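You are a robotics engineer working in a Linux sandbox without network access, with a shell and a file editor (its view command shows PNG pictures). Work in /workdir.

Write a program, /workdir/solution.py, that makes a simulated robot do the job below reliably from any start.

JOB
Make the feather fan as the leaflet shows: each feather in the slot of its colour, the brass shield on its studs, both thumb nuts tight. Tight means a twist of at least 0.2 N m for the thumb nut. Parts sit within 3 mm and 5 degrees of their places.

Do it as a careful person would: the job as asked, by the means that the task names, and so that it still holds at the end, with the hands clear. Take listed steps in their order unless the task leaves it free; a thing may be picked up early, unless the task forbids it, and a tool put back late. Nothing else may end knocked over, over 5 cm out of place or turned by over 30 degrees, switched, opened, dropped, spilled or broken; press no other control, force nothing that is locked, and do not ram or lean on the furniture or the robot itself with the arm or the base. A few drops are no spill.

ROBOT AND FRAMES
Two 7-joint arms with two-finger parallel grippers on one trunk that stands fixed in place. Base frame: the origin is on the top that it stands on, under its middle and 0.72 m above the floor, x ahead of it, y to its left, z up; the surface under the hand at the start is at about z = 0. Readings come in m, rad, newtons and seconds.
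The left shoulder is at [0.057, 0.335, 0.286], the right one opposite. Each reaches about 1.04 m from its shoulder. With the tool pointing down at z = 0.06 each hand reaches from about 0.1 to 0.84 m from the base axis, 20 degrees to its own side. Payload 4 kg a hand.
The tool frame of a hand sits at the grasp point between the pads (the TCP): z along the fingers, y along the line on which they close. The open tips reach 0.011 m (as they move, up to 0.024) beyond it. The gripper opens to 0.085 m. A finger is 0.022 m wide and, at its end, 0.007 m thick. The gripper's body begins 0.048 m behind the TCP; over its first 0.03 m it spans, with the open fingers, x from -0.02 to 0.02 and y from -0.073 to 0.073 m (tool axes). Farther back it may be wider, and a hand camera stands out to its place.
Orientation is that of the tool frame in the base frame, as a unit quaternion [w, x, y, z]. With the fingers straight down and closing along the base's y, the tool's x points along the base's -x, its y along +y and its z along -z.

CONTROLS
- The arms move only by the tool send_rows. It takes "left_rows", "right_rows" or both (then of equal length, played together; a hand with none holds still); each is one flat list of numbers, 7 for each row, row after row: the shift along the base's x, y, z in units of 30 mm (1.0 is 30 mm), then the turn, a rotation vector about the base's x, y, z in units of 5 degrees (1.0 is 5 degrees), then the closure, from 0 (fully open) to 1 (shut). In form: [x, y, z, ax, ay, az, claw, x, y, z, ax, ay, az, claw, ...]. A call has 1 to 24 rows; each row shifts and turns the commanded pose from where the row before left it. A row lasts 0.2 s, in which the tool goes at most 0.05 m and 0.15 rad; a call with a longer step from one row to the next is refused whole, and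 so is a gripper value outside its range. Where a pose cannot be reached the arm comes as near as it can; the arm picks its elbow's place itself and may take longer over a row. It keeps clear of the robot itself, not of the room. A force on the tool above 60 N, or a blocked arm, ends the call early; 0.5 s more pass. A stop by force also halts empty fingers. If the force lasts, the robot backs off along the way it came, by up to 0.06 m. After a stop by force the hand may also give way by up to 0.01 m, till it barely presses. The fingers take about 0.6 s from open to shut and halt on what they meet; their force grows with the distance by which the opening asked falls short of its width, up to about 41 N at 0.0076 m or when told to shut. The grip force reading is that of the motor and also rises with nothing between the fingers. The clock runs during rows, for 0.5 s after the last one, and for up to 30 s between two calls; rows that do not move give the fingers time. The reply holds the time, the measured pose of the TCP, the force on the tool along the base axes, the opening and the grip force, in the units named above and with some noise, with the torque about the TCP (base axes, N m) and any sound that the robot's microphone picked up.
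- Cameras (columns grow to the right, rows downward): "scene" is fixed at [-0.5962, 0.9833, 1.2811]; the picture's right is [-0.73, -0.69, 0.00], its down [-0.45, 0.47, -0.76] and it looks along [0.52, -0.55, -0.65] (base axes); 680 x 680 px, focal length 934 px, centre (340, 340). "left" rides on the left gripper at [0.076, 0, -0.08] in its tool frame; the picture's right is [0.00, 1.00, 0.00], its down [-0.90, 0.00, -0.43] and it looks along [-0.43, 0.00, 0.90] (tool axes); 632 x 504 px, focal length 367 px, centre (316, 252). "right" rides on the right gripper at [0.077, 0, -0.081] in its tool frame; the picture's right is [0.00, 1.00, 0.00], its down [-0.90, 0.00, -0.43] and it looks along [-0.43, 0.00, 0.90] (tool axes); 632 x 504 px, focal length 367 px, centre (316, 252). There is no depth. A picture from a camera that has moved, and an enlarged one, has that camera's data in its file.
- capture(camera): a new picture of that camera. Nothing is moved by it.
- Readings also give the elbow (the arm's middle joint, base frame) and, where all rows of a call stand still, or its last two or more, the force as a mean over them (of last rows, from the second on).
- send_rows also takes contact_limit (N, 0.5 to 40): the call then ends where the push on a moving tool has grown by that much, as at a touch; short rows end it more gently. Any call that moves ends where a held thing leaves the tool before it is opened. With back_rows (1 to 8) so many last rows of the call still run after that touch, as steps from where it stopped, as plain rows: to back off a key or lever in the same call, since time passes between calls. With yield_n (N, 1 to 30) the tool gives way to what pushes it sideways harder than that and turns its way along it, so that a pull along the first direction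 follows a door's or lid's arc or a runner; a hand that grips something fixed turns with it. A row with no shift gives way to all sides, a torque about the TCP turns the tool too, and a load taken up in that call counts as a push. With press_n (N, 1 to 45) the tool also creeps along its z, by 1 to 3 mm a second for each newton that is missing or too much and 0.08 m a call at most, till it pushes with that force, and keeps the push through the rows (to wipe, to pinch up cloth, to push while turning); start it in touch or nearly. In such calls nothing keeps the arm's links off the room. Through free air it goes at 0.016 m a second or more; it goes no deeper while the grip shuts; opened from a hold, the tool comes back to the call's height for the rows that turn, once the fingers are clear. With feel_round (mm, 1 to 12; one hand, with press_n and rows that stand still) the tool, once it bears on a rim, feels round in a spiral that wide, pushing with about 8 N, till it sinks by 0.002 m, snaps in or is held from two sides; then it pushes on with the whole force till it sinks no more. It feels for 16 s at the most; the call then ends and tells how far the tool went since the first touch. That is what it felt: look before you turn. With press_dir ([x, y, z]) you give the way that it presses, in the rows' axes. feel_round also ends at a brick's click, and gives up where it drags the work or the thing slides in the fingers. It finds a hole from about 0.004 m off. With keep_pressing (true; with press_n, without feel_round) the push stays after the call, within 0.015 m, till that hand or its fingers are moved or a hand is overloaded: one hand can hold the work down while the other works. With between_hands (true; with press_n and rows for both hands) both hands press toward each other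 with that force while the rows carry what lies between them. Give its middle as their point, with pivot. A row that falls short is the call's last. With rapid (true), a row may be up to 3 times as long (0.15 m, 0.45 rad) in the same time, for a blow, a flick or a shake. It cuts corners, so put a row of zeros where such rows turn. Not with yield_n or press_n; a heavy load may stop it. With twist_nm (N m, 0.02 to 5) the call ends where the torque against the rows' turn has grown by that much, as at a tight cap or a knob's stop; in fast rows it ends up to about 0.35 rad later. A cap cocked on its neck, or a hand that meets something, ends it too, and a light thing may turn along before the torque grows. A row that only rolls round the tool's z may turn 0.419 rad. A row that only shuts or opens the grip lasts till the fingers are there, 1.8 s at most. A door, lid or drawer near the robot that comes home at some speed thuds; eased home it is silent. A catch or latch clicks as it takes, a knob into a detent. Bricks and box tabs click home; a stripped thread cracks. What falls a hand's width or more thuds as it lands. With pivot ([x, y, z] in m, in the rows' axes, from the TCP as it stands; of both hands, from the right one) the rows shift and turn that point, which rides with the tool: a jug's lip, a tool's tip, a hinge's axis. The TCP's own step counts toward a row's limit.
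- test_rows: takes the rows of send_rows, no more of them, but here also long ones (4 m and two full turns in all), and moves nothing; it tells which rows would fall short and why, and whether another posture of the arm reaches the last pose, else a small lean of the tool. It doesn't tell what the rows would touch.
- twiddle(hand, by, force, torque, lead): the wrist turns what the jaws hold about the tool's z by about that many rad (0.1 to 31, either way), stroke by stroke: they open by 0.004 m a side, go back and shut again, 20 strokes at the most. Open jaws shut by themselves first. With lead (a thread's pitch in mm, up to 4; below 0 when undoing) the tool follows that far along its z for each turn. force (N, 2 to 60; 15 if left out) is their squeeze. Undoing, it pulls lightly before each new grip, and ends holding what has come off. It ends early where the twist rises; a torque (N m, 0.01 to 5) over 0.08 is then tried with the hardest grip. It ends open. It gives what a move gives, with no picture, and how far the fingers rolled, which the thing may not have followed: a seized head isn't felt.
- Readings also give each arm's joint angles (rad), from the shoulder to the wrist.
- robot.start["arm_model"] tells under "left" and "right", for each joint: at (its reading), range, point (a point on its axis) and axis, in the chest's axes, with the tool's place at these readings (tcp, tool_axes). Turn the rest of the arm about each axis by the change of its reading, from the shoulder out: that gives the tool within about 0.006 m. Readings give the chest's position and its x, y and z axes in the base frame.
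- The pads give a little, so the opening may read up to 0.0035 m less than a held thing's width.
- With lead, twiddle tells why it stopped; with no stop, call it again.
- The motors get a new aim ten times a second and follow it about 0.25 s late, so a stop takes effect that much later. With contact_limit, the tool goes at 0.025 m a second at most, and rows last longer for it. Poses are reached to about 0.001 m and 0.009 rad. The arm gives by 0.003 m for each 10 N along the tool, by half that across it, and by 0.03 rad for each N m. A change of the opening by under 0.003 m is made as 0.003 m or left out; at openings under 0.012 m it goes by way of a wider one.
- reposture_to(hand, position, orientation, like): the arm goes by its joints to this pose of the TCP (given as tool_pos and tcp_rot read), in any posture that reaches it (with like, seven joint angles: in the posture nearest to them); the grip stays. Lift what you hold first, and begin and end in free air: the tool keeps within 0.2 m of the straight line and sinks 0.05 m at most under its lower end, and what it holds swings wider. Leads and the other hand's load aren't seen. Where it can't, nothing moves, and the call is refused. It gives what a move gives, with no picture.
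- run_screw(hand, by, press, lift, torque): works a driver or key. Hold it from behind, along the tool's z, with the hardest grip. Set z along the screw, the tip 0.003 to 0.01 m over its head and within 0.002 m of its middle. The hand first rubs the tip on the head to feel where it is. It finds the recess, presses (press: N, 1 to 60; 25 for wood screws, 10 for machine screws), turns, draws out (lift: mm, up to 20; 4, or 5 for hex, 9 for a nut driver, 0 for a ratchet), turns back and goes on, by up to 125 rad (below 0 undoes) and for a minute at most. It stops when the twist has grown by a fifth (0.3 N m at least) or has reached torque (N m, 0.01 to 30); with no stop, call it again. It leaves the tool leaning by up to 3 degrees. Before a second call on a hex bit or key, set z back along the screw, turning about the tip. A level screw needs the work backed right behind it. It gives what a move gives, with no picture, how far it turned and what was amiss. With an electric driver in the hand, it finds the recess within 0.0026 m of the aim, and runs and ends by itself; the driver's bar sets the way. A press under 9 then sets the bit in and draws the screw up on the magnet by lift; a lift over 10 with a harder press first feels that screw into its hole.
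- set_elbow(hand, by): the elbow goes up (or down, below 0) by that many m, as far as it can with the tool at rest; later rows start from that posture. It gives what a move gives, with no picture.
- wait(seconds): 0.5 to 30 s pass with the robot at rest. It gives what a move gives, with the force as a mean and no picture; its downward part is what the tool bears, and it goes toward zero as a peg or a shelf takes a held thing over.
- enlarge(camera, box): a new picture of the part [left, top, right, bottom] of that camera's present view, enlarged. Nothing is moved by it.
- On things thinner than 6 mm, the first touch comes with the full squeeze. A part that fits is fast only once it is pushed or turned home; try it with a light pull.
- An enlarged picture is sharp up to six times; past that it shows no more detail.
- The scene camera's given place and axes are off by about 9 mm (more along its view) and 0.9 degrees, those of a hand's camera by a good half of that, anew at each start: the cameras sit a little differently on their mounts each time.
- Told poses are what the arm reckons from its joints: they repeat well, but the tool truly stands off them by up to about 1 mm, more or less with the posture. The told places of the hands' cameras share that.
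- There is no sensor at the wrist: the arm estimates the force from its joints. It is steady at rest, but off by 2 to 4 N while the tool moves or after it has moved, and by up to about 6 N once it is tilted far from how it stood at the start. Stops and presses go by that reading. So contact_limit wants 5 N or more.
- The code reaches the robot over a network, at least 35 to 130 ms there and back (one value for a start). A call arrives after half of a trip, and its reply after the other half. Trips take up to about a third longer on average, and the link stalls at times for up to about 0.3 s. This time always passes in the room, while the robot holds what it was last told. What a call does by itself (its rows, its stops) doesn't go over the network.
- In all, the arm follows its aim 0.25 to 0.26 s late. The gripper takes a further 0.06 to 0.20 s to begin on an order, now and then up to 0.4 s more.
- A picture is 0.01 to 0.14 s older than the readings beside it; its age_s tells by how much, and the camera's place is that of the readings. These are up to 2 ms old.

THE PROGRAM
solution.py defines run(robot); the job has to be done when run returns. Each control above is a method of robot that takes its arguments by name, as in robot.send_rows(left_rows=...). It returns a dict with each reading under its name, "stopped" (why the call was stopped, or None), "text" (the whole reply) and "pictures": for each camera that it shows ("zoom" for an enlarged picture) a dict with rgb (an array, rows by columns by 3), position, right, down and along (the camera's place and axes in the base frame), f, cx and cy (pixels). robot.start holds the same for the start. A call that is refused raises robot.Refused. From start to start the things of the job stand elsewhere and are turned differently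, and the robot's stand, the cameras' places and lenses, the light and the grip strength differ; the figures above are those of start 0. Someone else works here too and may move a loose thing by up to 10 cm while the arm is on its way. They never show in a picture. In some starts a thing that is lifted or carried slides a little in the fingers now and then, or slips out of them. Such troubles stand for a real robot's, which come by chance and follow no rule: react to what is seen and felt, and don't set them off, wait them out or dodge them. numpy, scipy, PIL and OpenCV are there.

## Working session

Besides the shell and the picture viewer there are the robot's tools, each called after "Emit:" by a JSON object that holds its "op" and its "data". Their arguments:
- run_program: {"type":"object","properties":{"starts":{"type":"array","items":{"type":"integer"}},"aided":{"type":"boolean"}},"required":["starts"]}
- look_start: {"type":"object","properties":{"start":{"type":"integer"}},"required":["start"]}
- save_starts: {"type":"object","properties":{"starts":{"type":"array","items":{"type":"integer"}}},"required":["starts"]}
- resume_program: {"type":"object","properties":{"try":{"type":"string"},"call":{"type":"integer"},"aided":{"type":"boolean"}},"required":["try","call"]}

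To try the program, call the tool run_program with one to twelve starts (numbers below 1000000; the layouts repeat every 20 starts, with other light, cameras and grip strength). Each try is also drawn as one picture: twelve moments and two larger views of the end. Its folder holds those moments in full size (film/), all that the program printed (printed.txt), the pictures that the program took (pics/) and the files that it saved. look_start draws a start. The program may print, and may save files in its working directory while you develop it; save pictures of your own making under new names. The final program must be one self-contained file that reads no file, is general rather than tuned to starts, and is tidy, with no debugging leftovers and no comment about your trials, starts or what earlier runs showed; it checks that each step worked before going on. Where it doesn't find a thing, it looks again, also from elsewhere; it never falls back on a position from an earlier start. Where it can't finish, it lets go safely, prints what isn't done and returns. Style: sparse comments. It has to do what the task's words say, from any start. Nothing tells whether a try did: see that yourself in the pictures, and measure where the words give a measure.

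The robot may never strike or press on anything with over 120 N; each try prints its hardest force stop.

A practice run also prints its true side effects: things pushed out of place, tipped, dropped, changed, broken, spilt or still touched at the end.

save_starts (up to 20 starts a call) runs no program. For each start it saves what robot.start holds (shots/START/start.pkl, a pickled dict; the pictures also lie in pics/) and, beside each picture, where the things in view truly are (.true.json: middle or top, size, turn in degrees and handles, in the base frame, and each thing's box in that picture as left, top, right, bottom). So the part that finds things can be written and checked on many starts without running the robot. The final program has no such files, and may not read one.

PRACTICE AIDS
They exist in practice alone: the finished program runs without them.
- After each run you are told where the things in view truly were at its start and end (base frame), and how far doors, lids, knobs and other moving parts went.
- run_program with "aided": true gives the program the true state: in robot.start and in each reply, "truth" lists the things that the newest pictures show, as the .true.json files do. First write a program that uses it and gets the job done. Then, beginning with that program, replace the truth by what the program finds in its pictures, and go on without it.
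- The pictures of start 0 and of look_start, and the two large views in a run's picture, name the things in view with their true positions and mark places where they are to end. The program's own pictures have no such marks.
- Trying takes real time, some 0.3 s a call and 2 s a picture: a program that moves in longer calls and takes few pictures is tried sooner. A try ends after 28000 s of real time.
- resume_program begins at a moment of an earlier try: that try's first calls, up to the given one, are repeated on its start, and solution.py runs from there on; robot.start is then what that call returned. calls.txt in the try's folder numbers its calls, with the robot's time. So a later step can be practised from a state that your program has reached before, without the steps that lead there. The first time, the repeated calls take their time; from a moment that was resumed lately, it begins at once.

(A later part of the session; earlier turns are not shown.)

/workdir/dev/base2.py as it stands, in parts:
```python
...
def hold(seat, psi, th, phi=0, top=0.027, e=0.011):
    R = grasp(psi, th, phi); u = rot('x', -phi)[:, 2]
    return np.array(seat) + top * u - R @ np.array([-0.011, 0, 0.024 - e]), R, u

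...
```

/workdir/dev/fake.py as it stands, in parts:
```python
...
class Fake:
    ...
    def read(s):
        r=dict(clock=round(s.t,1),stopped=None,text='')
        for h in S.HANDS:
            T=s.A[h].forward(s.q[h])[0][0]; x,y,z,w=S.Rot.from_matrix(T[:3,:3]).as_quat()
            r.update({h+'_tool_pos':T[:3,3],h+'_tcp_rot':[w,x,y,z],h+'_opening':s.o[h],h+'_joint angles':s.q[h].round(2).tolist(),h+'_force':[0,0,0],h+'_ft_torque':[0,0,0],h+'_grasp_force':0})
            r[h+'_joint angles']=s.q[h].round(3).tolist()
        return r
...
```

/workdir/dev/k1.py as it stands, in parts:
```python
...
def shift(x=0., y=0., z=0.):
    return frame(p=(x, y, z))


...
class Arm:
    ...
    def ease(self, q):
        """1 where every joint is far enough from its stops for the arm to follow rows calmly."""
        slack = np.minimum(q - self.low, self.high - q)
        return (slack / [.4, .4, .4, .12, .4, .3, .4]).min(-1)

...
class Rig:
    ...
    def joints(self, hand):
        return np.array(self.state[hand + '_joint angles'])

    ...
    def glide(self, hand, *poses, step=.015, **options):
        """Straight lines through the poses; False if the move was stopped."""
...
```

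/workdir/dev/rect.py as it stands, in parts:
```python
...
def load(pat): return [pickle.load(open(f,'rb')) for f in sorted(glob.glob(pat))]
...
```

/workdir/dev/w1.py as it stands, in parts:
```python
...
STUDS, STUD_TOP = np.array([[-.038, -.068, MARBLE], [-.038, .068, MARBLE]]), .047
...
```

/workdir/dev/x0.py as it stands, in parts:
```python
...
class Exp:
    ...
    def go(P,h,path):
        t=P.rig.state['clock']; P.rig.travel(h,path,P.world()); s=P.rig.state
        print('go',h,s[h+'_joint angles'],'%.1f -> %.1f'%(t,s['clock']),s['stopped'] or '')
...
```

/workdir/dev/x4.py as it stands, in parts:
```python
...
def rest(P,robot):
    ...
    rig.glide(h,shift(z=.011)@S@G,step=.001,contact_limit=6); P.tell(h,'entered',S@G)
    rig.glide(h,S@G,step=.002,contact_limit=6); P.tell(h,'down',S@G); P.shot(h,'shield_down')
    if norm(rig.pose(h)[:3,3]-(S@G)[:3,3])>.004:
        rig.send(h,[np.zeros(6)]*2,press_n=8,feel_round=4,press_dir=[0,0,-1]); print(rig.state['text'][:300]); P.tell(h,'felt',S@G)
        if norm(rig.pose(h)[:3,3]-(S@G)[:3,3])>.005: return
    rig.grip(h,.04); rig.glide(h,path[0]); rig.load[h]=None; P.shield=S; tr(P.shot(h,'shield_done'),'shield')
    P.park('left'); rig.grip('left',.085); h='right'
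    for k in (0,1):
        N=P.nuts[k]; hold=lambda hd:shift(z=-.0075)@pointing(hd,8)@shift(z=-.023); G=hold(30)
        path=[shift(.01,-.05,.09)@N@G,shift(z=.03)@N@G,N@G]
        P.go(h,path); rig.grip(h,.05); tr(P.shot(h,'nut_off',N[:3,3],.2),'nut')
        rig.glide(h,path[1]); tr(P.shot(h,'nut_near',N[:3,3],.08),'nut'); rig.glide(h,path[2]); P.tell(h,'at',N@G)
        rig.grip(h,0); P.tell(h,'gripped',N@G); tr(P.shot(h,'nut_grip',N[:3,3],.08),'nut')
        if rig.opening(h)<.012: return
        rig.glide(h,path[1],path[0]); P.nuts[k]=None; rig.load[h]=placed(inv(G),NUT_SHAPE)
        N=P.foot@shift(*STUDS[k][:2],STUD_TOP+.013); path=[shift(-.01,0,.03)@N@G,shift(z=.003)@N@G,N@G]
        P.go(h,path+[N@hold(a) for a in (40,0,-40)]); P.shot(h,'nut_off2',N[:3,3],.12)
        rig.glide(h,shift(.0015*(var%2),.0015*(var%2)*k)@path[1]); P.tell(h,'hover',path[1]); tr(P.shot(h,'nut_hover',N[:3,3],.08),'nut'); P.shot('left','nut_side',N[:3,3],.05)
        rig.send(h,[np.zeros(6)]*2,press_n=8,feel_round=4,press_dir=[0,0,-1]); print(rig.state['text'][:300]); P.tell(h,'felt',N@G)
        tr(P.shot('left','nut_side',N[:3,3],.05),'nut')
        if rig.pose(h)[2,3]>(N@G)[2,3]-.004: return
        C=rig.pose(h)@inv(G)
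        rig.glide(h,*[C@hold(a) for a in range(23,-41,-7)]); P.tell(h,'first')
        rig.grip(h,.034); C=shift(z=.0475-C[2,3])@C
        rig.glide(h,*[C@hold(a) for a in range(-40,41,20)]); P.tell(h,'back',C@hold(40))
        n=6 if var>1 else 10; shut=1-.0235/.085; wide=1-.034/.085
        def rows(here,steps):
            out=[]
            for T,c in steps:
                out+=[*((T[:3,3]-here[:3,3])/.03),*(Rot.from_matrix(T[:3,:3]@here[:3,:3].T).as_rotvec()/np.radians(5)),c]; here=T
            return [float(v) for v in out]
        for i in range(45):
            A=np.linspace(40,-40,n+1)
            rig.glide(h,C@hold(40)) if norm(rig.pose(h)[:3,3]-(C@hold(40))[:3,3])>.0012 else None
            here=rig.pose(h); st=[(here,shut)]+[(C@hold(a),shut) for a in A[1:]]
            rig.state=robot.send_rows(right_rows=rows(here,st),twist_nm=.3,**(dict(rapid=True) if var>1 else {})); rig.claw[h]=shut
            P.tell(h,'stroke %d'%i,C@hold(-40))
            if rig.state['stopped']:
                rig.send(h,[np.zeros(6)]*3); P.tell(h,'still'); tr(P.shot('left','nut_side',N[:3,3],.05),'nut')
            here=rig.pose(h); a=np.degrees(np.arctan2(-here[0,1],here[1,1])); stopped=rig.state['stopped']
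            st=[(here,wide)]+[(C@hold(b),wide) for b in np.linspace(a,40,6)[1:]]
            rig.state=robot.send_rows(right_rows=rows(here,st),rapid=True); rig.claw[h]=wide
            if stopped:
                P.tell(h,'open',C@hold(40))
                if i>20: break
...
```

```bash
cd /workdir/dev; python - <<'E'
s=open('x4.py').read()
s=s.replace("""            A=np.linspace(40,-40,n+1)
""","""            A=np.linspace(40,-40,n+1)
            if i%3==0: print('   q',rig.joints(h),rig.state['right_elbow'])
            if rig.arms[h].ease(rig.joints(h))<.5:
                up=shift(-.01,0,.035)@C@hold(40); rig.load[h]=None; rig.glide(h,up); P.go(h,[up]+[C@hold(a) for a in (40,0,-40)]); rig.glide(h,C@hold(40))
""")
open('x4.py','w').write(s)
E
cat k1.py w1.py j0.py x0.py x4.py > ../solution.py; time python fake.py 1 2>&1 | grep -v "^  " | grep -v LOW | tail -52
```

```text
go left [-0.793, 0.285, 0.087, 1.508, -0.299, 1.691, -0.675] 222.0 -> 224.0 
go right [1.211, 0.927, -0.202, 1.142, -2.375, -0.662, -1.023] 225.6 -> 236.2 
go right [1.184, 0.667, -0.298, 1.453, -2.471, -1.172, -0.828] 242.4 -> 245.6 
## blue [ 0.3   -0.235] -> [0.38  0.357] left (195, 30) real 31
go right [-0.793, 0.285, 0.087, 1.508, -0.299, 1.69, -0.675] 255.4 -> 267.2 
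go left [0.816, 1.066, -0.167, 0.762, -0.333, 1.535, -1.126] 268.8 -> 274.7 
go left [-0.163, 0.699, -0.014, 1.538, -0.047, 1.426, -0.093] 280.9 -> 285.3 
## blue [0.38  0.357] -> 16 right (15, 25) real 35
go left [-0.547, 0.293, 0.423, 1.517, -0.362, 1.722, -0.584] 295.1 -> 297.1 
go right [1.3, 1.018, -0.093, 0.806, 0.508, 1.151, 1.892] 298.7 -> 308.0 
go right [1.311, 0.615, -0.086, 1.48, 0.536, 1.178, 1.838] 314.4 -> 318.7 
## yellow [ 0.3   -0.297] -> -32 left (-45, 35) real 39
go right [-0.547, 0.293, 0.422, 1.517, -0.362, 1.722, -0.584] 328.5 -> 337.6 
go left [0.907, 0.823, -0.819, 1.699, 1.494, 0.881, 1.43] 339.2 -> 347.9 
go left [0.775, 0.404, -0.635, 2.008, 0.823, 0.998, 2.143] 354.1 -> 356.8 
## white [ 0.38  -0.327] -> [ 0.38  -0.265] right (165, 30) real 43
go left [-0.547, 0.293, 0.423, 1.517, -0.362, 1.722, -0.584] 366.6 -> 375.9 
go right [-0.08, 0.691, 0.028, 1.554, -0.097, 1.417, -0.115] 377.5 -> 379.4 
go right [0.024, 0.688, -0.0, 1.561, -0.143, 1.4, -0.225] 385.6 -> 386.4 
## white [ 0.38  -0.265] -> 0 left (15, 25) real 44
go right [-0.547, 0.293, 0.422, 1.517, -0.362, 1.722, -0.584] 396.2 -> 398.5 
go left [1.306, 1.004, -0.067, 0.833, 0.506, 1.351, 1.413] 400.1 -> 408.2 
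go left [1.184, 0.197, -0.04, 2.144, 0.602, 0.857, 1.242] 414.6 -> 419.6 
## blue [ 0.3   -0.359] -> [0.3   0.265] left (-105, 42) real 49
go left [0.935, 0.803, -0.035, 1.511, 2.065, -0.596, 1.734] 430.2 -> 437.2 
go left [-0.619, 0.549, -0.091, 2.126, -0.506, 1.088, -0.399] 443.4 -> 453.0 
## blue [0.3   0.265] -> -16 right (15, 35) real 53
go left [-0.793, 0.285, 0.087, 1.508, -0.299, 1.691, -0.675] 462.8 -> 465.2 
go right [1.363, 0.787, -0.289, 1.47, 1.003, 0.996, 1.234] 466.8 -> 477.1 
go right [0.707, 0.364, -0.806, 2.411, 1.72, 0.775, 0.38] 483.3 -> 487.6 
END -40 unseen
END -24 unseen
END -8 unseen
END 8 unseen
END 24 unseen
END 40 unseen
END -32 unseen
END -16 unseen
END 0 unseen
END 16 unseen
END 32 unseen
real 58.15869331359863
variant 1
go right [-0.793, 0.285, 0.087, 1.508, -0.299, 1.69, -0.675] 497.4 -> 505.5 
go left [1.175, 0.762, -0.243, 1.28, 0.314, 1.039, 2.17] 506.3 -> 515.9 
go left [0.733, 0.223, -0.287, 2.317, 0.268, 0.501, 2.427] 524.1 -> 528.3 
go left [-0.547, 0.293, 0.423, 1.517, -0.362, 1.722, -0.584] 536.9 -> 547.0 
go right [1.093, 0.767, -0.438, 1.41, 0.496, 0.98, 1.987] 547.8 -> 556.9 
go right [1.037, 0.442, -0.088, 2.077, 0.234, 0.519, 2.353] 563.7 -> 566.3 

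Traceback (most recent call last):
KeyError: 'right_elbow'
real	1m4.225s
user	0m52.969s
sys	0m11.027s
```

```bash
cd /workdir/dev; sed -i "s/h+'_grasp_force':0})/h+'_grasp_force':0,h+'_elbow':[0,0,0]})/" fake.py; time python fake.py 1 2>&1 | grep -v "^  " | grep -v LOW | tail -22
```

```text
END -24 unseen
END -8 unseen
END 8 unseen
END 24 unseen
END 40 unseen
END -32 unseen
END -16 unseen
END 0 unseen
END 16 unseen
END 32 unseen
real 63.547563314437866
variant 1
go right [-0.793, 0.285, 0.087, 1.508, -0.299, 1.69, -0.675] 497.4 -> 505.5 
go left [1.175, 0.762, -0.243, 1.28, 0.314, 1.039, 2.17] 506.3 -> 515.9 
go left [0.733, 0.223, -0.287, 2.317, 0.268, 0.501, 2.427] 524.1 -> 528.3 
go left [-0.547, 0.293, 0.423, 1.517, -0.362, 1.722, -0.584] 536.9 -> 547.0 
go right [1.093, 0.767, -0.438, 1.41, 0.496, 0.98, 1.987] 547.8 -> 556.9 
go right [1.037, 0.442, -0.088, 2.077, 0.234, 0.519, 2.353] 563.7 -> 566.3 

go right [0.867, 0.472, -0.284, 2.09, 0.392, 0.499, 2.39] 693.1 -> 695.0 
Traceback (most recent call last):
solution.Failed: the right arm finds no way to [0.22 0.29 0.13]
real	1m10.244s
user	0m57.566s
sys	0m12.018s
```

```bash
cd /workdir/dev; python - <<'E'
s=open('x4.py').read()
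s=s.replace("shift(z=-.023); G=hold(30)\n        path=[shift(.01,-.05,.09)","shift(z=-.023); G=hold((30,75)[k])\n        path=[shift(.01,-.05,.09)")
s=s.replace("        N=P.foot@shift(*STUDS[k][:2],STUD_TOP+.013);","        G=hold(30); N=P.foot@shift(*STUDS[k][:2],STUD_TOP+.013);")
open('x4.py','w').write(s)
E
cat k1.py w1.py j0.py x0.py x4.py > ../solution.py; time python fake.py 1 2>&1 | grep -v "^  " | grep -v LOW | tail -22
```

```text
go left [0.733, 0.223, -0.287, 2.317, 0.268, 0.501, 2.427] 524.1 -> 528.3 
go left [-0.547, 0.293, 0.423, 1.517, -0.362, 1.722, -0.584] 536.9 -> 547.0 
go right [1.093, 0.767, -0.438, 1.41, 0.496, 0.98, 1.987] 547.8 -> 556.9 
go right [1.037, 0.442, -0.088, 2.077, 0.234, 0.519, 2.353] 563.7 -> 566.3 

go right [0.867, 0.472, -0.284, 2.09, 0.392, 0.499, 2.39] 693.1 -> 695.0 
go right [0.888, 1.068, -1.05, 1.158, 0.963, 1.244, 2.596] 811.0 -> 814.7 
go right [1.011, 0.681, -0.347, 1.646, 0.445, 0.79, 2.084] 821.5 -> 824.1 

go right [-0.547, 0.293, 0.422, 1.517, -0.362, 1.722, -0.584] 1064.5 -> 1074.7 
END -40 unseen
END -24 unseen
END -8 unseen
END 8 unseen
END 24 unseen
END 40 unseen
END -32 unseen
END -16 unseen
END 0 unseen
END 16 unseen
END 32 unseen
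real 71.83596706390381
real	1m12.302s
user	0m59.049s
sys	0m12.513s
```

Emit:
{"op": "run_program", "data": {"starts": [1,4,5,7,8,9,10,11,12,13,14,15], "aided": true}}

```text
start 1: the program ran to its end; ended at 382 s after 227 calls; force stops 0; side effects: mantel blue0 is still touched; picture: runs/016_start1/film.png
truly, at the start (base frame, m): marble fan foot middle [0.31, 0.085, 0.045], turned -90.0 degrees; red feather middle [0.3, 0.389, 0.098], turned -90.0 degrees; green feather middle [0.38, 0.419, 0.098], turned -90.0 degrees; brown feather middle [0.3, 0.265, 0.098], turned -90.0 degrees; brown feather middle [0.38, 0.295, 0.098], turned -90.0 degrees; green feather middle [0.38, 0.357, 0.098], turned -90.0 degrees; red feather middle [0.3, 0.327, 0.098], turned -90.0 degrees; yellow feather middle [0.38, -0.265, 0.076], turned -90.0 degrees; blue feather middle [0.3, -0.235, 0.076], turned -90.0 degrees; white feather middle [0.38, -0.327, 0.076], turned -90.0 degrees; blue feather middle [0.3, -0.359, 0.076], turned -90.0 degrees; yellow feather middle [0.3, -0.297, 0.076], turned -90.0 degrees; brass shield middle [0.215, -0.29, 0.044], turned -90.0 degrees; thumb nut middle [0.215, 0.27, 0.016], turned -90.0 degrees; thumb nut middle [0.215, 0.34, 0.016], turned -90.0 degrees; feather fan leaflet middle [0.606, -0.312, 0.133], turned -90.0 degrees
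truly, at the end (base frame, m): marble fan foot middle [0.309, 0.085, 0.045], turned -90.0 degrees; red feather middle [0.358, -0.008, 0.111], turned -90.0 degrees; brown feather middle [0.362, 0.11, 0.144], turned -90.0 degrees; brown feather middle [0.357, 0.061, 0.144], turned -90.0 degrees; green feather middle [0.357, 0.024, 0.132], turned -90.0 degrees; yellow feather middle [0.33, 0.151, 0.104], turned -90.0 degrees; blue feather middle [0.38, 0.355, 0.098], turned -90.0 degrees; white feather middle [0.38, -0.327, 0.076], turned -90.0 degrees; blue feather middle [0.3, -0.359, 0.076], turned -90.0 degrees; yellow feather middle [0.299, -0.297, 0.076], turned -90.0 degrees; brass shield middle [0.214, -0.29, 0.044], turned -90.0 degrees; thumb nut middle [0.213, 0.27, 0.016], turned -90.0 degrees; thumb nut middle [0.213, 0.34, 0.016], turned -90.0 degrees; blue duster middle [0.587, 0.42, 0.018], its own corners [[0.578, 0.432, 0.001], [0.553, 0.339, 0.001], [0.671, 0.401, 0.001], [0.606, 0.533, 0.001]], 28% lying open; feather board middle [0.329, 0.0, 0.016], turned -90.0 degrees; feather fan leaflet middle [0.606, -0.312, 0.133], turned -90.0 degrees
386, 1.45, -2.416, -1.204, -0.867] 303.1 -> 307.7 
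   off  d=[ 1.3  2.7 -2.2] yaw -90.0 tilt 33 0.0116
   over d=[ 2.6  3.5 -3.4] yaw -90.0 tilt 35 0.0116
  in 0 0 u=2.2 t 313.8 p [0.3172 0.1312 0.1045] err [0.4    1.2121 1.9158] [-0.2 -0.   0. ] F [-2.9, 0.8, 4.9] M [0.33, -0.24, 0.37] open 0.0116 42.8 
   done 32 d=[ 2.8  3.7 -1.8] yaw -90.0 tilt 36
## blue [ 0.3   -0.235] -> [0.38  0.357] left (195, 30) real 501
go right [-0.777, 0.284, 0.108, 1.508, -0.304, 1.693, -0.667] 317.8 -> 331.4 
go left [0.817, 1.068, -0.168, 0.759, -0.333, 1.538, -1.131] 334.4 -> 340.5 
   rack d=[0. 0. 0.] yaw -90.0 tilt 0
  grip t 344.2 p [ 0.3169 -0.231   0.0634] err [ 0.9368 -0.2773  0.2756] [-0.2 -0.4  0.2] F [1.5, 1.0, 1.0] M [0.14, 0.37, 0.05] open 0.0116 42.6 
   lift d=[-0.7 -1.2 -0.7] yaw -91.0 tilt 1 0.0116
go left [-0.145, 0.696, 0.01, 1.539, -0.056, 1.424, -0.082] 347.2 -> 353.2 
   off  d=[-2.6 -1.4 -2.7] yaw -90.0 tilt 4 0.0116
   over d=[-1.9 -1.5 -2.5] yaw -90.0 tilt 4 0.0116
  in 0 0 u=22.3 t 357.1 p [0.3972 0.3609 0.0856] err [ 0.3 -0.1 22.2] [ 0.   0.3 -0.3] F [0.2, 0.6, 1.2] M [0.07, 0.11, -0.08] open 0.0116 43.3 stopped in row 6 (left hand): the force on the tool changed by as much
  in -2 0 u=13.0 t 362.4 p [0.3954 0.3614 0.0762] err [ 0.5  0.4 12.8] [-0.2  0.6 -0.2] F [1.3, 0.4, 0.9] M [0.27, 0.23, -0.11] open 0.0116 43.0 stopped in row 4 (left hand): the force on the tool changed by as much
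  in 2 0 u=22.9 t 365.6 p [0.3996 0.361  0.0862] err [ 0.7  0.  22.8] [-0.   0.2 -0. ] F [1.6, 0.1, 0.2] M [0.19, 0.39, 0.04] open 0.0116 42.7 stopped in row 5 (left hand): the force on the tool changed by as much
  in 0 2 u=22.6 t 369.0 p [0.3958 0.3629 0.0859] err [-1.1 -0.1 22.5] [ 0.1  0.3 -0. ] F [0.4, 1.4, -0.6] M [0.05, 0.28, 0.06] open 0.0116 42.7 stopped in row 5 (left hand): the force on the tool changed by as much
  in 0 -2 u=22.6 t 372.5 p [0.3972 0.3592 0.0859] err [ 0.3  0.2 22.5] [ 0.1  0.3 -0. ] F [1.9, 0.9, -0.2] M [0.06, 0.52, 0.06] open 0.0116 43.0 stopped in row 6 (left hand): the force on the tool changed by as much
  in -4 0 u=14.5 t 377.6 p [0.3936 0.3612 0.0778] err [ 0.7  0.2 14.4] [-0.   0.4  0.1] F [1.3, 0.4, 0.9] M [0.15, 0.36, 0.05] open 0.0116 43.2 stopped in row 3 (left hand): the force on the tool changed by as much
  in 4 0 u=22.6 t 381.1 p [0.4014 0.3606 0.086 ] err [ 0.5 -0.4 22.6] [ 0.3 -0.1  0.2] F [1.7, 0.8, 0.5] M [0.06, 0.35, -0.1] open 0.0116 43.3 stopped in row 5 (left hand): the force on the tool changed by as much
FAILED

start 4: the program ran to its end; ended at 177 s after 109 calls; force stops 0; side effects: mantel brown1 is still touched; picture: runs/016_start4/film.png
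truly, at the start (base frame, m): marble fan foot middle [0.31, 0.085, 0.045], turned -90.0 degrees; red feather middle [0.3, 0.389, 0.098], turned -90.0 degrees; green feather middle [0.38, 0.419, 0.098], turned -90.0 degrees; brown feather middle [0.3, 0.265, 0.098], turned -90.0 degrees; brown feather middle [0.38, 0.295, 0.098], turned -90.0 degrees; green feather middle [0.38, 0.357, 0.098], turned -90.0 degrees; red feather middle [0.3, 0.327, 0.098], turned -90.0 degrees; yellow feather middle [0.38, -0.265, 0.076], turned -90.0 degrees; blue feather middle [0.3, -0.235, 0.076], turned -90.0 degrees; white feather middle [0.38, -0.327, 0.076], turned -90.0 degrees; blue feather middle [0.3, -0.359, 0.076], turned -90.0 degrees; yellow feather middle [0.3, -0.297, 0.076], turned -90.0 degrees; brass shield middle [0.215, -0.29, 0.044], turned -90.0 degrees; thumb nut middle [0.215, 0.27, 0.016], turned -90.0 degrees; thumb nut middle [0.215, 0.34, 0.016], turned -90.0 degrees; blue duster middle [0.587, 0.42, 0.018], its own corners [[0.578, 0.432, 0.001], [0.553, 0.339, 0.001], [0.671, 0.401, 0.001], [0.606, 0.533, 0.001]], 28% lying open
truly, at the end (base frame, m): marble fan foot middle [0.31, 0.085, 0.045], turned -90.0 degrees; red feather middle [0.359, -0.009, 0.111], turned -90.0 degrees; green feather middle [0.38, 0.419, 0.098], turned -90.0 degrees; brown feather middle [0.3, 0.265, 0.098], turned -90.0 degrees; brown feather middle [0.355, 0.06, 0.169], turned -90.0 degrees; green feather middle [0.36, 0.024, 0.132], turned -90.0 degrees; red feather middle [0.3, 0.327, 0.098], turned -90.0 degrees; yellow feather middle [0.38, -0.265, 0.076], turned -90.0 degrees; blue feather middle [0.3, -0.235, 0.076], turned -90.0 degrees; white feather middle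 [0.38, -0.327, 0.076], turned -90.0 degrees; blue feather middle [0.3, -0.359, 0.076], turned -90.0 degrees; yellow feather middle [0.3, -0.297, 0.076], turned -90.0 degrees; brass shield middle [0.215, -0.29, 0.044], turned -90.0 degrees; thumb nut middle [0.215, 0.27, 0.016], turned -90.0 degrees; thumb nut middle [0.215, 0.34, 0.016], turned -90.0 degrees; feather board middle [0.33, 0.0, 0.016], turned -90.0 degrees
] 118.0 -> 123.1 
   off  d=[-0.5 -0.6 -0.6] yaw -90.0 tilt 24 0.0115
   over d=[ 0.2 -0.1 -0.8] yaw -90.0 tilt 25 0.0115
  in 0 0 u=-1.0 t 129.0 p [0.375  0.0458 0.1045] err [-0.2     0.0772 -1.0441] [ 0. -0. -0.] F [1.7, -0.4, -0.1] M [0.05, 0.51, 0.06] open 0.0115 21.8 
   done -24 d=[ 0.8 -4.9 -2. ] yaw -90.0 tilt 27
   done -40 d=[-0.2 -5.2 -0.9] yaw -90.0 tilt 44
## brown [0.38  0.295] -> -8 left (195, 30) real 201
go left [-0.024, 0.688, 0.017, 1.56, -0.122, 1.408, -0.173] 133.9 -> 137.5 
   rack d=[ 0.   0.  -0.5] yaw -90.0 tilt 0
  grip t 140.9 p [0.3963 0.2989 0.0635] err [ 0.3368 -0.3773  0.3756] [0.2 0.1 0. ] F [-0.5, 1.7, 1.4] M [-0.32, -0.03, 0.01] open 0.0115 21.8 
   lift d=[-1.9 -1.5 -0.5] yaw -90.0 tilt 2 0.0115
go left [0.492, 0.705, 0.023, 1.328, -0.246, 1.562, -0.71] 143.8 -> 146.5 
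   off  d=[-1.3 -1.3 -0.6] yaw -90.0 tilt 9 0.0115
   over d=[-5.1 -2.4 -1.3] yaw -90.0 tilt 10 0.0115
  in 0 0 u=21.5 t 150.6 p [0.3751 0.0712 0.1339] err [-0.4    -2.9097 21.3888] [ 0.1 -0.3  0. ] F [0.1, 0.8, -0.3] M [-0.18, 0.43, -0.03] open 0.0115 21.6 stopped in row 8 (left hand): the force on the tool changed by as much
  in -2 0 u=4.9 t 156.1 p [0.3743 0.0731 0.1173] err [ 0.8    -1.0097  4.7888] [ 0.1 -0.   0. ] F [1.8, 1.0, 0.6] M [-0.24, 0.43, 0.01] open 0.0115 22.1 stopped in row 6 (left hand): the force on the tool changed by as much
  in 2 0 u=21.8 t 159.9 p [0.3772 0.0715 0.1342] err [-0.3    -2.6097 21.6888] [ 0.1 -0.   0. ] F [-0.1, 0.3, -0.7] M [-0.08, 0.29, 0.03] open 0.0115 21.6 stopped in row 7 (left hand): the force on the tool changed by as much
  in 0 2 u=21.5 t 163.4 p [0.3753 0.0728 0.134 ] err [-0.2    -3.2902 21.2105] [ 0.1 -0.   0.2] F [-0.5, -0.5, 1.2] M [-0.08, 0.16, -0.05] open 0.0115 21.8 stopped in row 7 (left hand): the force on the tool changed by as much
  in 0 -2 u=21.8 t 166.7 p [0.376  0.0691 0.1338] err [ 0.5    -3.0292 21.5672] [ 0.  -0.   0.1] F [0.8, 0.4, 1.4] M [-0.21, 0.27, 0.04] open 0.0115 20.8 stopped in row 6 (left hand): the force on the tool changed by as much
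  in -4 0 u=10.4 t 172.0 p [0.3718 0.0724 0.1227] err [ 0.3    -1.7097 10.1888] [-0.1  0.2  0.1] F [2.0, -0.4, 0.8] M [-0.18, 0.34, 0.11] open 0.0115 21.6 stopped in row 5 (left hand): the force on the tool changed by as much
  in 4 0 u=21.2 t 175.5 p [0.3799 0.071  0.1335] err [ 0.4    -3.1097 20.9888] [0.  0.1 0.1] F [0.0, 0.3, 0.6] M [-0.07, 0.33, 0.05] open 0.0115 21.2 stopped in row 6 (left hand): the force on the tool changed by as much
FAILED

start 5: the program ran to its end; ended at 125 s after 72 calls; force stops 0; side effects: mantel red0 is still touched; picture: runs/016_start5/film.png
truly, at the start (base frame, m): marble fan foot middle [0.31, 0.085, 0.045], turned -90.0 degrees; red feather middle [0.3, 0.389, 0.098], turned -90.0 degrees; green feather middle [0.38, 0.419, 0.098], turned -90.0 degrees; brown feather middle [0.3, 0.265, 0.098], turned -90.0 degrees; brown feather middle [0.38, 0.295, 0.098], turned -90.0 degrees; green feather middle [0.38, 0.357, 0.098], turned -90.0 degrees; red feather middle [0.3, 0.327, 0.098], turned -90.0 degrees; yellow feather middle [0.38, -0.265, 0.076], turned -90.0 degrees; blue feather middle [0.3, -0.235, 0.076], turned -90.0 degrees; white feather middle [0.38, -0.327, 0.076], turned -90.0 degrees; blue feather middle [0.3, -0.359, 0.076], turned -90.0 degrees; yellow feather middle [0.3, -0.297, 0.076], turned -90.0 degrees; brass shield middle [0.215, -0.29, 0.044], turned -90.0 degrees; thumb nut middle [0.215, 0.27, 0.016], turned -90.0 degrees; thumb nut middle [0.215, 0.34, 0.016], turned -90.0 degrees; feather fan leaflet middle [0.595, -0.3, 0.133], turned -90.0 degrees
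truly, at the end (base frame, m): marble fan foot middle [0.303, 0.117, 0.045], turned -89.0 degrees; red feather middle [0.363, -0.005, 0.113], turned -71.0 degrees; green feather middle [0.371, 0.454, 0.098], turned -89.0 degrees; brown feather middle [0.291, 0.297, 0.098], turned -89.0 degrees; brown feather middle [0.37, 0.326, 0.098], turned -89.0 degrees; green feather middle [0.37, 0.389, 0.098], turned -89.0 degrees; red feather middle [0.29, 0.356, 0.098], turned -89.0 degrees; yellow feather middle [0.377, -0.233, 0.076], turned -89.0 degrees; blue feather middle [0.297, -0.201, 0.076], turned -89.0 degrees; white feather middle [0.378, -0.295, 0.076], turned -89.0 degrees; blue feather middle [0.298, -0.328, 0.076], turned -89.0 degrees; yellow feather middle [0.298, -0.263, 0.076], turned -89.0 degrees; brass shield middle [0.213, -0.26, 0.044], turned -89.0 degrees; thumb nut middle [0.206, 0.3, 0.016], turned -89.0 degrees; thumb nut middle [0.205, 0.37, 0.016], turned -89.0 degrees; feather board middle [0.324, 0.032, 0.016], turned -89.0 degrees
, 0.597, 2.161, -0.721, 1.293, -0.075] 63.8 -> 70.2 
   rack d=[ 0.   0.  -0.5] yaw -90.0 tilt 0
  grip t 73.8 p [0.2956 0.4071 0.0598] err [0.1403 1.1553 0.2564] [ 0.  -0.  -0.1] F [0.6, 0.2, 1.6] M [0.15, 0.05, 0.0] open 0.0116 43.5 
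   lift d=[ -0.3   1.  -22.6] yaw -77.0 tilt 2 0.0029
refused it found no way there; nothing moved [-0.269  0.068  0.442  1.63  -1.033  1.028  0.155] [-0.08  0.06 -0.63  1.96 -2.28 -0.38 -0.1 ]
refused it found no way there; nothing moved [-0.269  0.068  0.442  1.63  -1.033  1.028  0.155] [ 0.01  0.07 -0.46  1.88 -1.91 -0.13 -0.11]
refused it found no way there; nothing moved [-0.269  0.068  0.442  1.63  -1.033  1.028  0.155] [ 0.17  0.25 -0.43  1.59 -1.88 -0.25  0.04]
go left [1.358, 0.38, 0.569, 1.918, -0.122, 0.768, -2.522] 76.8 -> 95.3 
   off  d=[  0.7  -1.2 -25.6] yaw -71.0 tilt 40 0.0023
   over d=[  0.4  -0.6 -25.4] yaw -71.0 tilt 40 0.0023
  in 0 0 u=22.0 t 99.6 p [0.3547 0.0186 0.1134] err [ -0.1    -14.5082  16.3992] [-0.4 -0.2 -0. ] F [0.2, -1.5, 0.7] M [0.16, -0.07, -0.04] open 0.0023 38.2 stopped in row 7 (left hand): the force on the tool changed by as much
  in -2 0 u=21.8 t 103.5 p [0.3532 0.0189 0.1133] err [  0.4    -14.2082  16.2992] [-0.4 -0.2 -0. ] F [1.2, -0.2, -0.7] M [0.01, 0.12, -0.07] open 0.0023 37.9 stopped in row 8 (left hand): the force on the tool changed by as much
  in 2 0 u=22.0 t 107.8 p [0.3568 0.0192 0.1138] err [  0.     -13.9082  16.7992] [-0.6 -0.  -0.1] F [0.8, -1.5, -0.2] M [0.1, 0.11, 0.04] open 0.0023 37.7 stopped in row 8 (left hand): the force on the tool changed by as much
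  in 0 2 u=22.3 t 111.7 p [0.3552 0.02   0.1149] err [  0.4    -14.6403  16.6136] [-0.5 -0.  -0.2] F [1.8, -0.1, 0.5] M [0.0, 0.18, -0.02] open 0.0023 38.1 stopped in row 7 (left hand): the force on the tool changed by as much
  in 0 -2 u=20.9 t 115.9 p [0.3549 0.0175 0.1111] err [  0.1    -14.0761  15.3848] [-0.2 -0.2  0.1] F [2.1, -0.7, 1.1] M [-0.01, 0.14, -0.12] open 0.0023 37.9 stopped in row 8 (left hand): the force on the tool changed by as much
  in -4 0 u=22.0 t 119.8 p [0.351  0.0189 0.1136] err [  0.2    -14.2082  16.5992] [-0.4 -0.2 -0.2] F [2.0, -1.8, -0.3] M [0.31, 0.16, -0.02] open 0.0023 37.7 stopped in row 8 (left hand): the force on the tool changed by as much
  in 4 0 u=21.1 t 123.9 p [0.3591 0.0189 0.1124] err [  0.3    -14.2082  15.3992] [-0.6 -0.3 -0.1] F [1.3, -3.3, 0.4] M [0.12, 0.01, -0.07] open 0.0023 37.9 stopped in row 7 (left hand): the force on the tool changed by as much
FAILED

start 7: the program crashed; ended at 10 s after 6 calls; force stops 0; side effects: none; picture: runs/016_start7/film.png
truly, at the start (base frame, m): marble fan foot middle [0.31, 0.085, 0.045], turned -90.0 degrees; red feather middle [0.3, 0.389, 0.098], turned -90.0 degrees; green feather middle [0.38, 0.419, 0.098], turned -90.0 degrees; brown feather middle [0.3, 0.265, 0.098], turned -90.0 degrees; brown feather middle [0.38, 0.295, 0.098], turned -90.0 degrees; green feather middle [0.38, 0.357, 0.098], turned -90.0 degrees; red feather middle [0.3, 0.327, 0.098], turned -90.0 degrees; yellow feather middle [0.38, -0.265, 0.076], turned -90.0 degrees; blue feather middle [0.3, -0.235, 0.076], turned -90.0 degrees; white feather middle [0.38, -0.327, 0.076], turned -90.0 degrees; blue feather middle [0.3, -0.359, 0.076], turned -90.0 degrees; yellow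 feather middle [0.3, -0.297, 0.076], turned -90.0 degrees; brass shield middle [0.215, -0.29, 0.044], turned -90.0 degrees; thumb nut middle [0.215, 0.27, 0.016], turned -90.0 degrees; thumb nut middle [0.215, 0.34, 0.016], turned -90.0 degrees; feather fan leaflet middle [0.595, -0.3, 0.133], turned -90.0 degrees
truly, at the end (base frame, m): marble fan foot middle [0.31, 0.085, 0.045], turned -90.0 degrees; red feather middle [0.3, 0.389, 0.098], turned -90.0 degrees; green feather middle [0.38, 0.419, 0.098], turned -90.0 degrees; brown feather middle [0.3, 0.265, 0.098], turned -90.0 degrees; brown feather middle [0.38, 0.295, 0.098], turned -90.0 degrees; green feather middle [0.38, 0.357, 0.098], turned -90.0 degrees; red feather middle [0.3, 0.327, 0.098], turned -90.0 degrees; yellow feather middle [0.38, -0.265, 0.076], turned -90.0 degrees; blue feather middle [0.3, -0.235, 0.076], turned -90.0 degrees; white feather middle [0.38, -0.327, 0.076], turned -90.0 degrees; blue feather middle [0.3, -0.359, 0.076], turned -90.0 degrees; yellow feather middle [0.3, -0.297, 0.076], turned -90.0 degrees; brass shield middle [0.215, -0.29, 0.044], turned -90.0 degrees; thumb nut middle [0.215, 0.27, 0.016], turned -90.0 degrees; thumb nut middle [0.215, 0.34, 0.016], turned -90.0 degrees; feather board middle [0.33, 0.0, 0.016], turned -90.0 degrees
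go right [1.438, -0.719, 0.885, 2.225, 0.536, 1.447, 2.368] 0.0 -> 4.8 
go right [0.956, -0.141, 0.311, 2.143, 0.049, 1.136, 2.475] 4.8 -> 7.2 
go right [1.152, 0.456, -0.009, 1.66, 0.201, 0.969, 1.873] 7.2 -> 9.8 
Traceback (most recent call last):
  File "solution.py", line 513, in run
    P.go(h,[view(top,hd,tl,.23)]); P.shot(h,'cal_'+h,top,.26)
    ~~~~^^^^^^^^^^^^^^^^^^^^^^^^^
  File "solution.py", line 482, in go
    t=P.rig.state['clock']; P.rig.travel(h,path,P.world()); s=P.rig.state
                            ~~~~~~~~~~~~^^^^^^^^^^^^^^^^^^
  File "solution.py", line 287, in travel
    raise Failed(f'the {hand} arm finds no way to {np.round(path[0][:3, 3], 2)}')
<run_path>.Failed: the right arm finds no way to [0.37 0.08 0.2 ]

start 8: the program ran to its end; ended at 181 s after 109 calls; force stops 0; side effects: mantel brown1 is still touched; picture: runs/016_start8/film.png
truly, at the start (base frame, m): marble fan foot middle [0.31, 0.085, 0.045], turned -90.0 degrees; red feather middle [0.3, 0.389, 0.098], turned -90.0 degrees; green feather middle [0.38, 0.419, 0.098], turned -90.0 degrees; brown feather middle [0.3, 0.265, 0.098], turned -90.0 degrees; brown feather middle [0.38, 0.295, 0.098], turned -90.0 degrees; green feather middle [0.38, 0.357, 0.098], turned -90.0 degrees; red feather middle [0.3, 0.327, 0.098], turned -90.0 degrees; yellow feather middle [0.38, -0.265, 0.076], turned -90.0 degrees; blue feather middle [0.3, -0.235, 0.076], turned -90.0 degrees; white feather middle [0.38, -0.327, 0.076], turned -90.0 degrees; blue feather middle [0.3, -0.359, 0.076], turned -90.0 degrees; yellow feather middle [0.3, -0.297, 0.076], turned -90.0 degrees; brass shield middle [0.215, -0.29, 0.044], turned -90.0 degrees; thumb nut middle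 [0.215, 0.27, 0.016], turned -90.0 degrees; thumb nut middle [0.215, 0.34, 0.016], turned -90.0 degrees; feather fan leaflet middle [0.595, -0.3, 0.133], turned -90.0 degrees
truly, at the end (base frame, m): marble fan foot middle [0.31, 0.085, 0.045], turned -90.0 degrees; red feather middle [0.36, -0.009, 0.111], turned -90.0 degrees; green feather middle [0.38, 0.419, 0.098], turned -90.0 degrees; brown feather middle [0.3, 0.265, 0.098], turned -90.0 degrees; brown feather middle [0.355, 0.061, 0.169], turned -90.0 degrees; green feather middle [0.358, 0.024, 0.132], turned -90.0 degrees; red feather middle [0.3, 0.327, 0.098], turned -90.0 degrees; yellow feather middle [0.38, -0.265, 0.076], turned -90.0 degrees; blue feather middle [0.3, -0.235, 0.076], turned -90.0 degrees; white feather middle [0.38, -0.327, 0.076], turned -90.0 degrees; blue feather middle [0.3, -0.359, 0.076], turned -90.0 degrees; yellow feather middle [0.3, -0.297, 0.076], turned -90.0 degrees; brass shield middle [0.215, -0.29, 0.044], turned -90.0 degrees; thumb nut middle [0.215, 0.27, 0.016], turned -90.0 degrees; thumb nut middle [0.215, 0.34, 0.016], turned -90.0 degrees; feather board middle [0.33, 0.0, 0.016], turned -90.0 degrees
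ilt 1 0.0116
go left [0.614, 0.895, -0.11, 1.021, -0.051, 1.777, -1.07] 120.7 -> 126.0 
   off  d=[-0.5  1.1  0.1] yaw -90.0 tilt 23 0.0116
   over d=[-1.2  0.8 -0.6] yaw -90.0 tilt 24 0.0116
  in 0 0 u=-1.3 t 132.2 p [0.3756 0.0467 0.1042] err [ 0.3     0.307  -1.3141] [ 0.  -0.  -0.1] F [0.9, -1.7, 0.1] M [0.05, 0.19, 0.02] open 0.0116 26.0 
   done -24 d=[-1.2 -4.9 -2. ] yaw -90.0 tilt 27
   done -40 d=[ 0.8 -5.2 -0.9] yaw -90.0 tilt 44
## brown [0.38  0.295] -> -8 left (195, 30) real 200
go left [-0.035, 0.686, -0.003, 1.562, -0.112, 1.405, -0.183] 137.2 -> 140.8 
   rack d=[ 0.   0.  -0.5] yaw -90.0 tilt 0
  grip t 144.2 p [0.3962 0.2992 0.0637] err [ 0.2368 -0.0773  0.5756] [ 0.2  0.1 -0.1] F [2.0, -0.1, 3.1] M [0.19, 0.27, -0.02] open 0.0116 26.2 
   lift d=[-0.  -0.7 -0.1] yaw -90.0 tilt 0 0.0116
go left [0.454, 0.709, -0.052, 1.321, -0.204, 1.559, -0.747] 147.2 -> 149.9 
   off  d=[-4.3 -1.  -1.2] yaw -90.0 tilt 10 0.0116
   over d=[-3.7 -1.4 -1.4] yaw -89.0 tilt 10 0.0116
  in 0 0 u=21.5 t 153.9 p [0.3759 0.0713 0.134 ] err [ 0.5    -3.0789 21.249 ] [-0.   0.  -0.1] F [0.7, -1.9, 0.9] M [0.16, 0.27, -0.21] open 0.0116 25.3 stopped in row 7 (left hand): the force on the tool changed by as much
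  in -2 0 u=2.7 t 159.5 p [0.3742 0.0742 0.1153] err [ 0.8    -0.1789  2.549 ] [-0.1  0.4  0.1] F [-0.3, -3.3, 5.7] M [-0.14, 0.13, 0.03] open 0.0116 25.5 
  in 2 0 u=21.5 t 163.3 p [0.3777 0.0712 0.134 ] err [ 0.3    -3.1789 21.249 ] [0.  0.1 0.1] F [0.1, -0.5, 1.0] M [0.02, 0.15, 0.04] open 0.0116 25.7 stopped in row 6 (left hand): the force on the tool changed by as much
  in 0 2 u=21.2 t 166.8 p [0.3757 0.0733 0.134 ] err [ 0.3    -3.0595 20.9707] [0.  0.1 0.1] F [1.4, -0.3, 1.5] M [0.09, 0.35, -0.12] open 0.0116 25.4 stopped in row 7 (left hand): the force on the tool changed by as much
  in 0 -2 u=21.2 t 170.5 p [0.3751 0.0691 0.1335] err [-0.3    -3.2984 21.0274] [ 0.1 -0.  -0.5] F [0.9, 0.4, 1.1] M [-0.21, 0.19, 0.01] open 0.0116 25.4 stopped in row 7 (left hand): the force on the tool changed by as much
  in -4 0 u=10.7 t 175.8 p [0.3714 0.0726 0.1232] err [ 0.     -1.7789 10.449 ] [0.1 0.3 0.1] F [2.1, -1.3, 0.7] M [0.14, 0.29, 0.07] open 0.0116 25.5 stopped in row 5 (left hand): the force on the tool changed by as much
  in 4 0 u=21.0 t 179.4 p [0.3797 0.0708 0.1335] err [ 0.3    -3.5789 20.749 ] [-0.1 -0.1  0.1] F [-0.2, -1.1, 1.6] M [0.08, 0.04, 0.08] open 0.0116 26.3 stopped in row 7 (left hand): the force on the tool changed by as much
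FAILED

start 9: the program ran to its end; ended at 118 s after 71 calls; force stops 0; side effects: mantel red0 is still touched; picture: runs/016_start9/film.png
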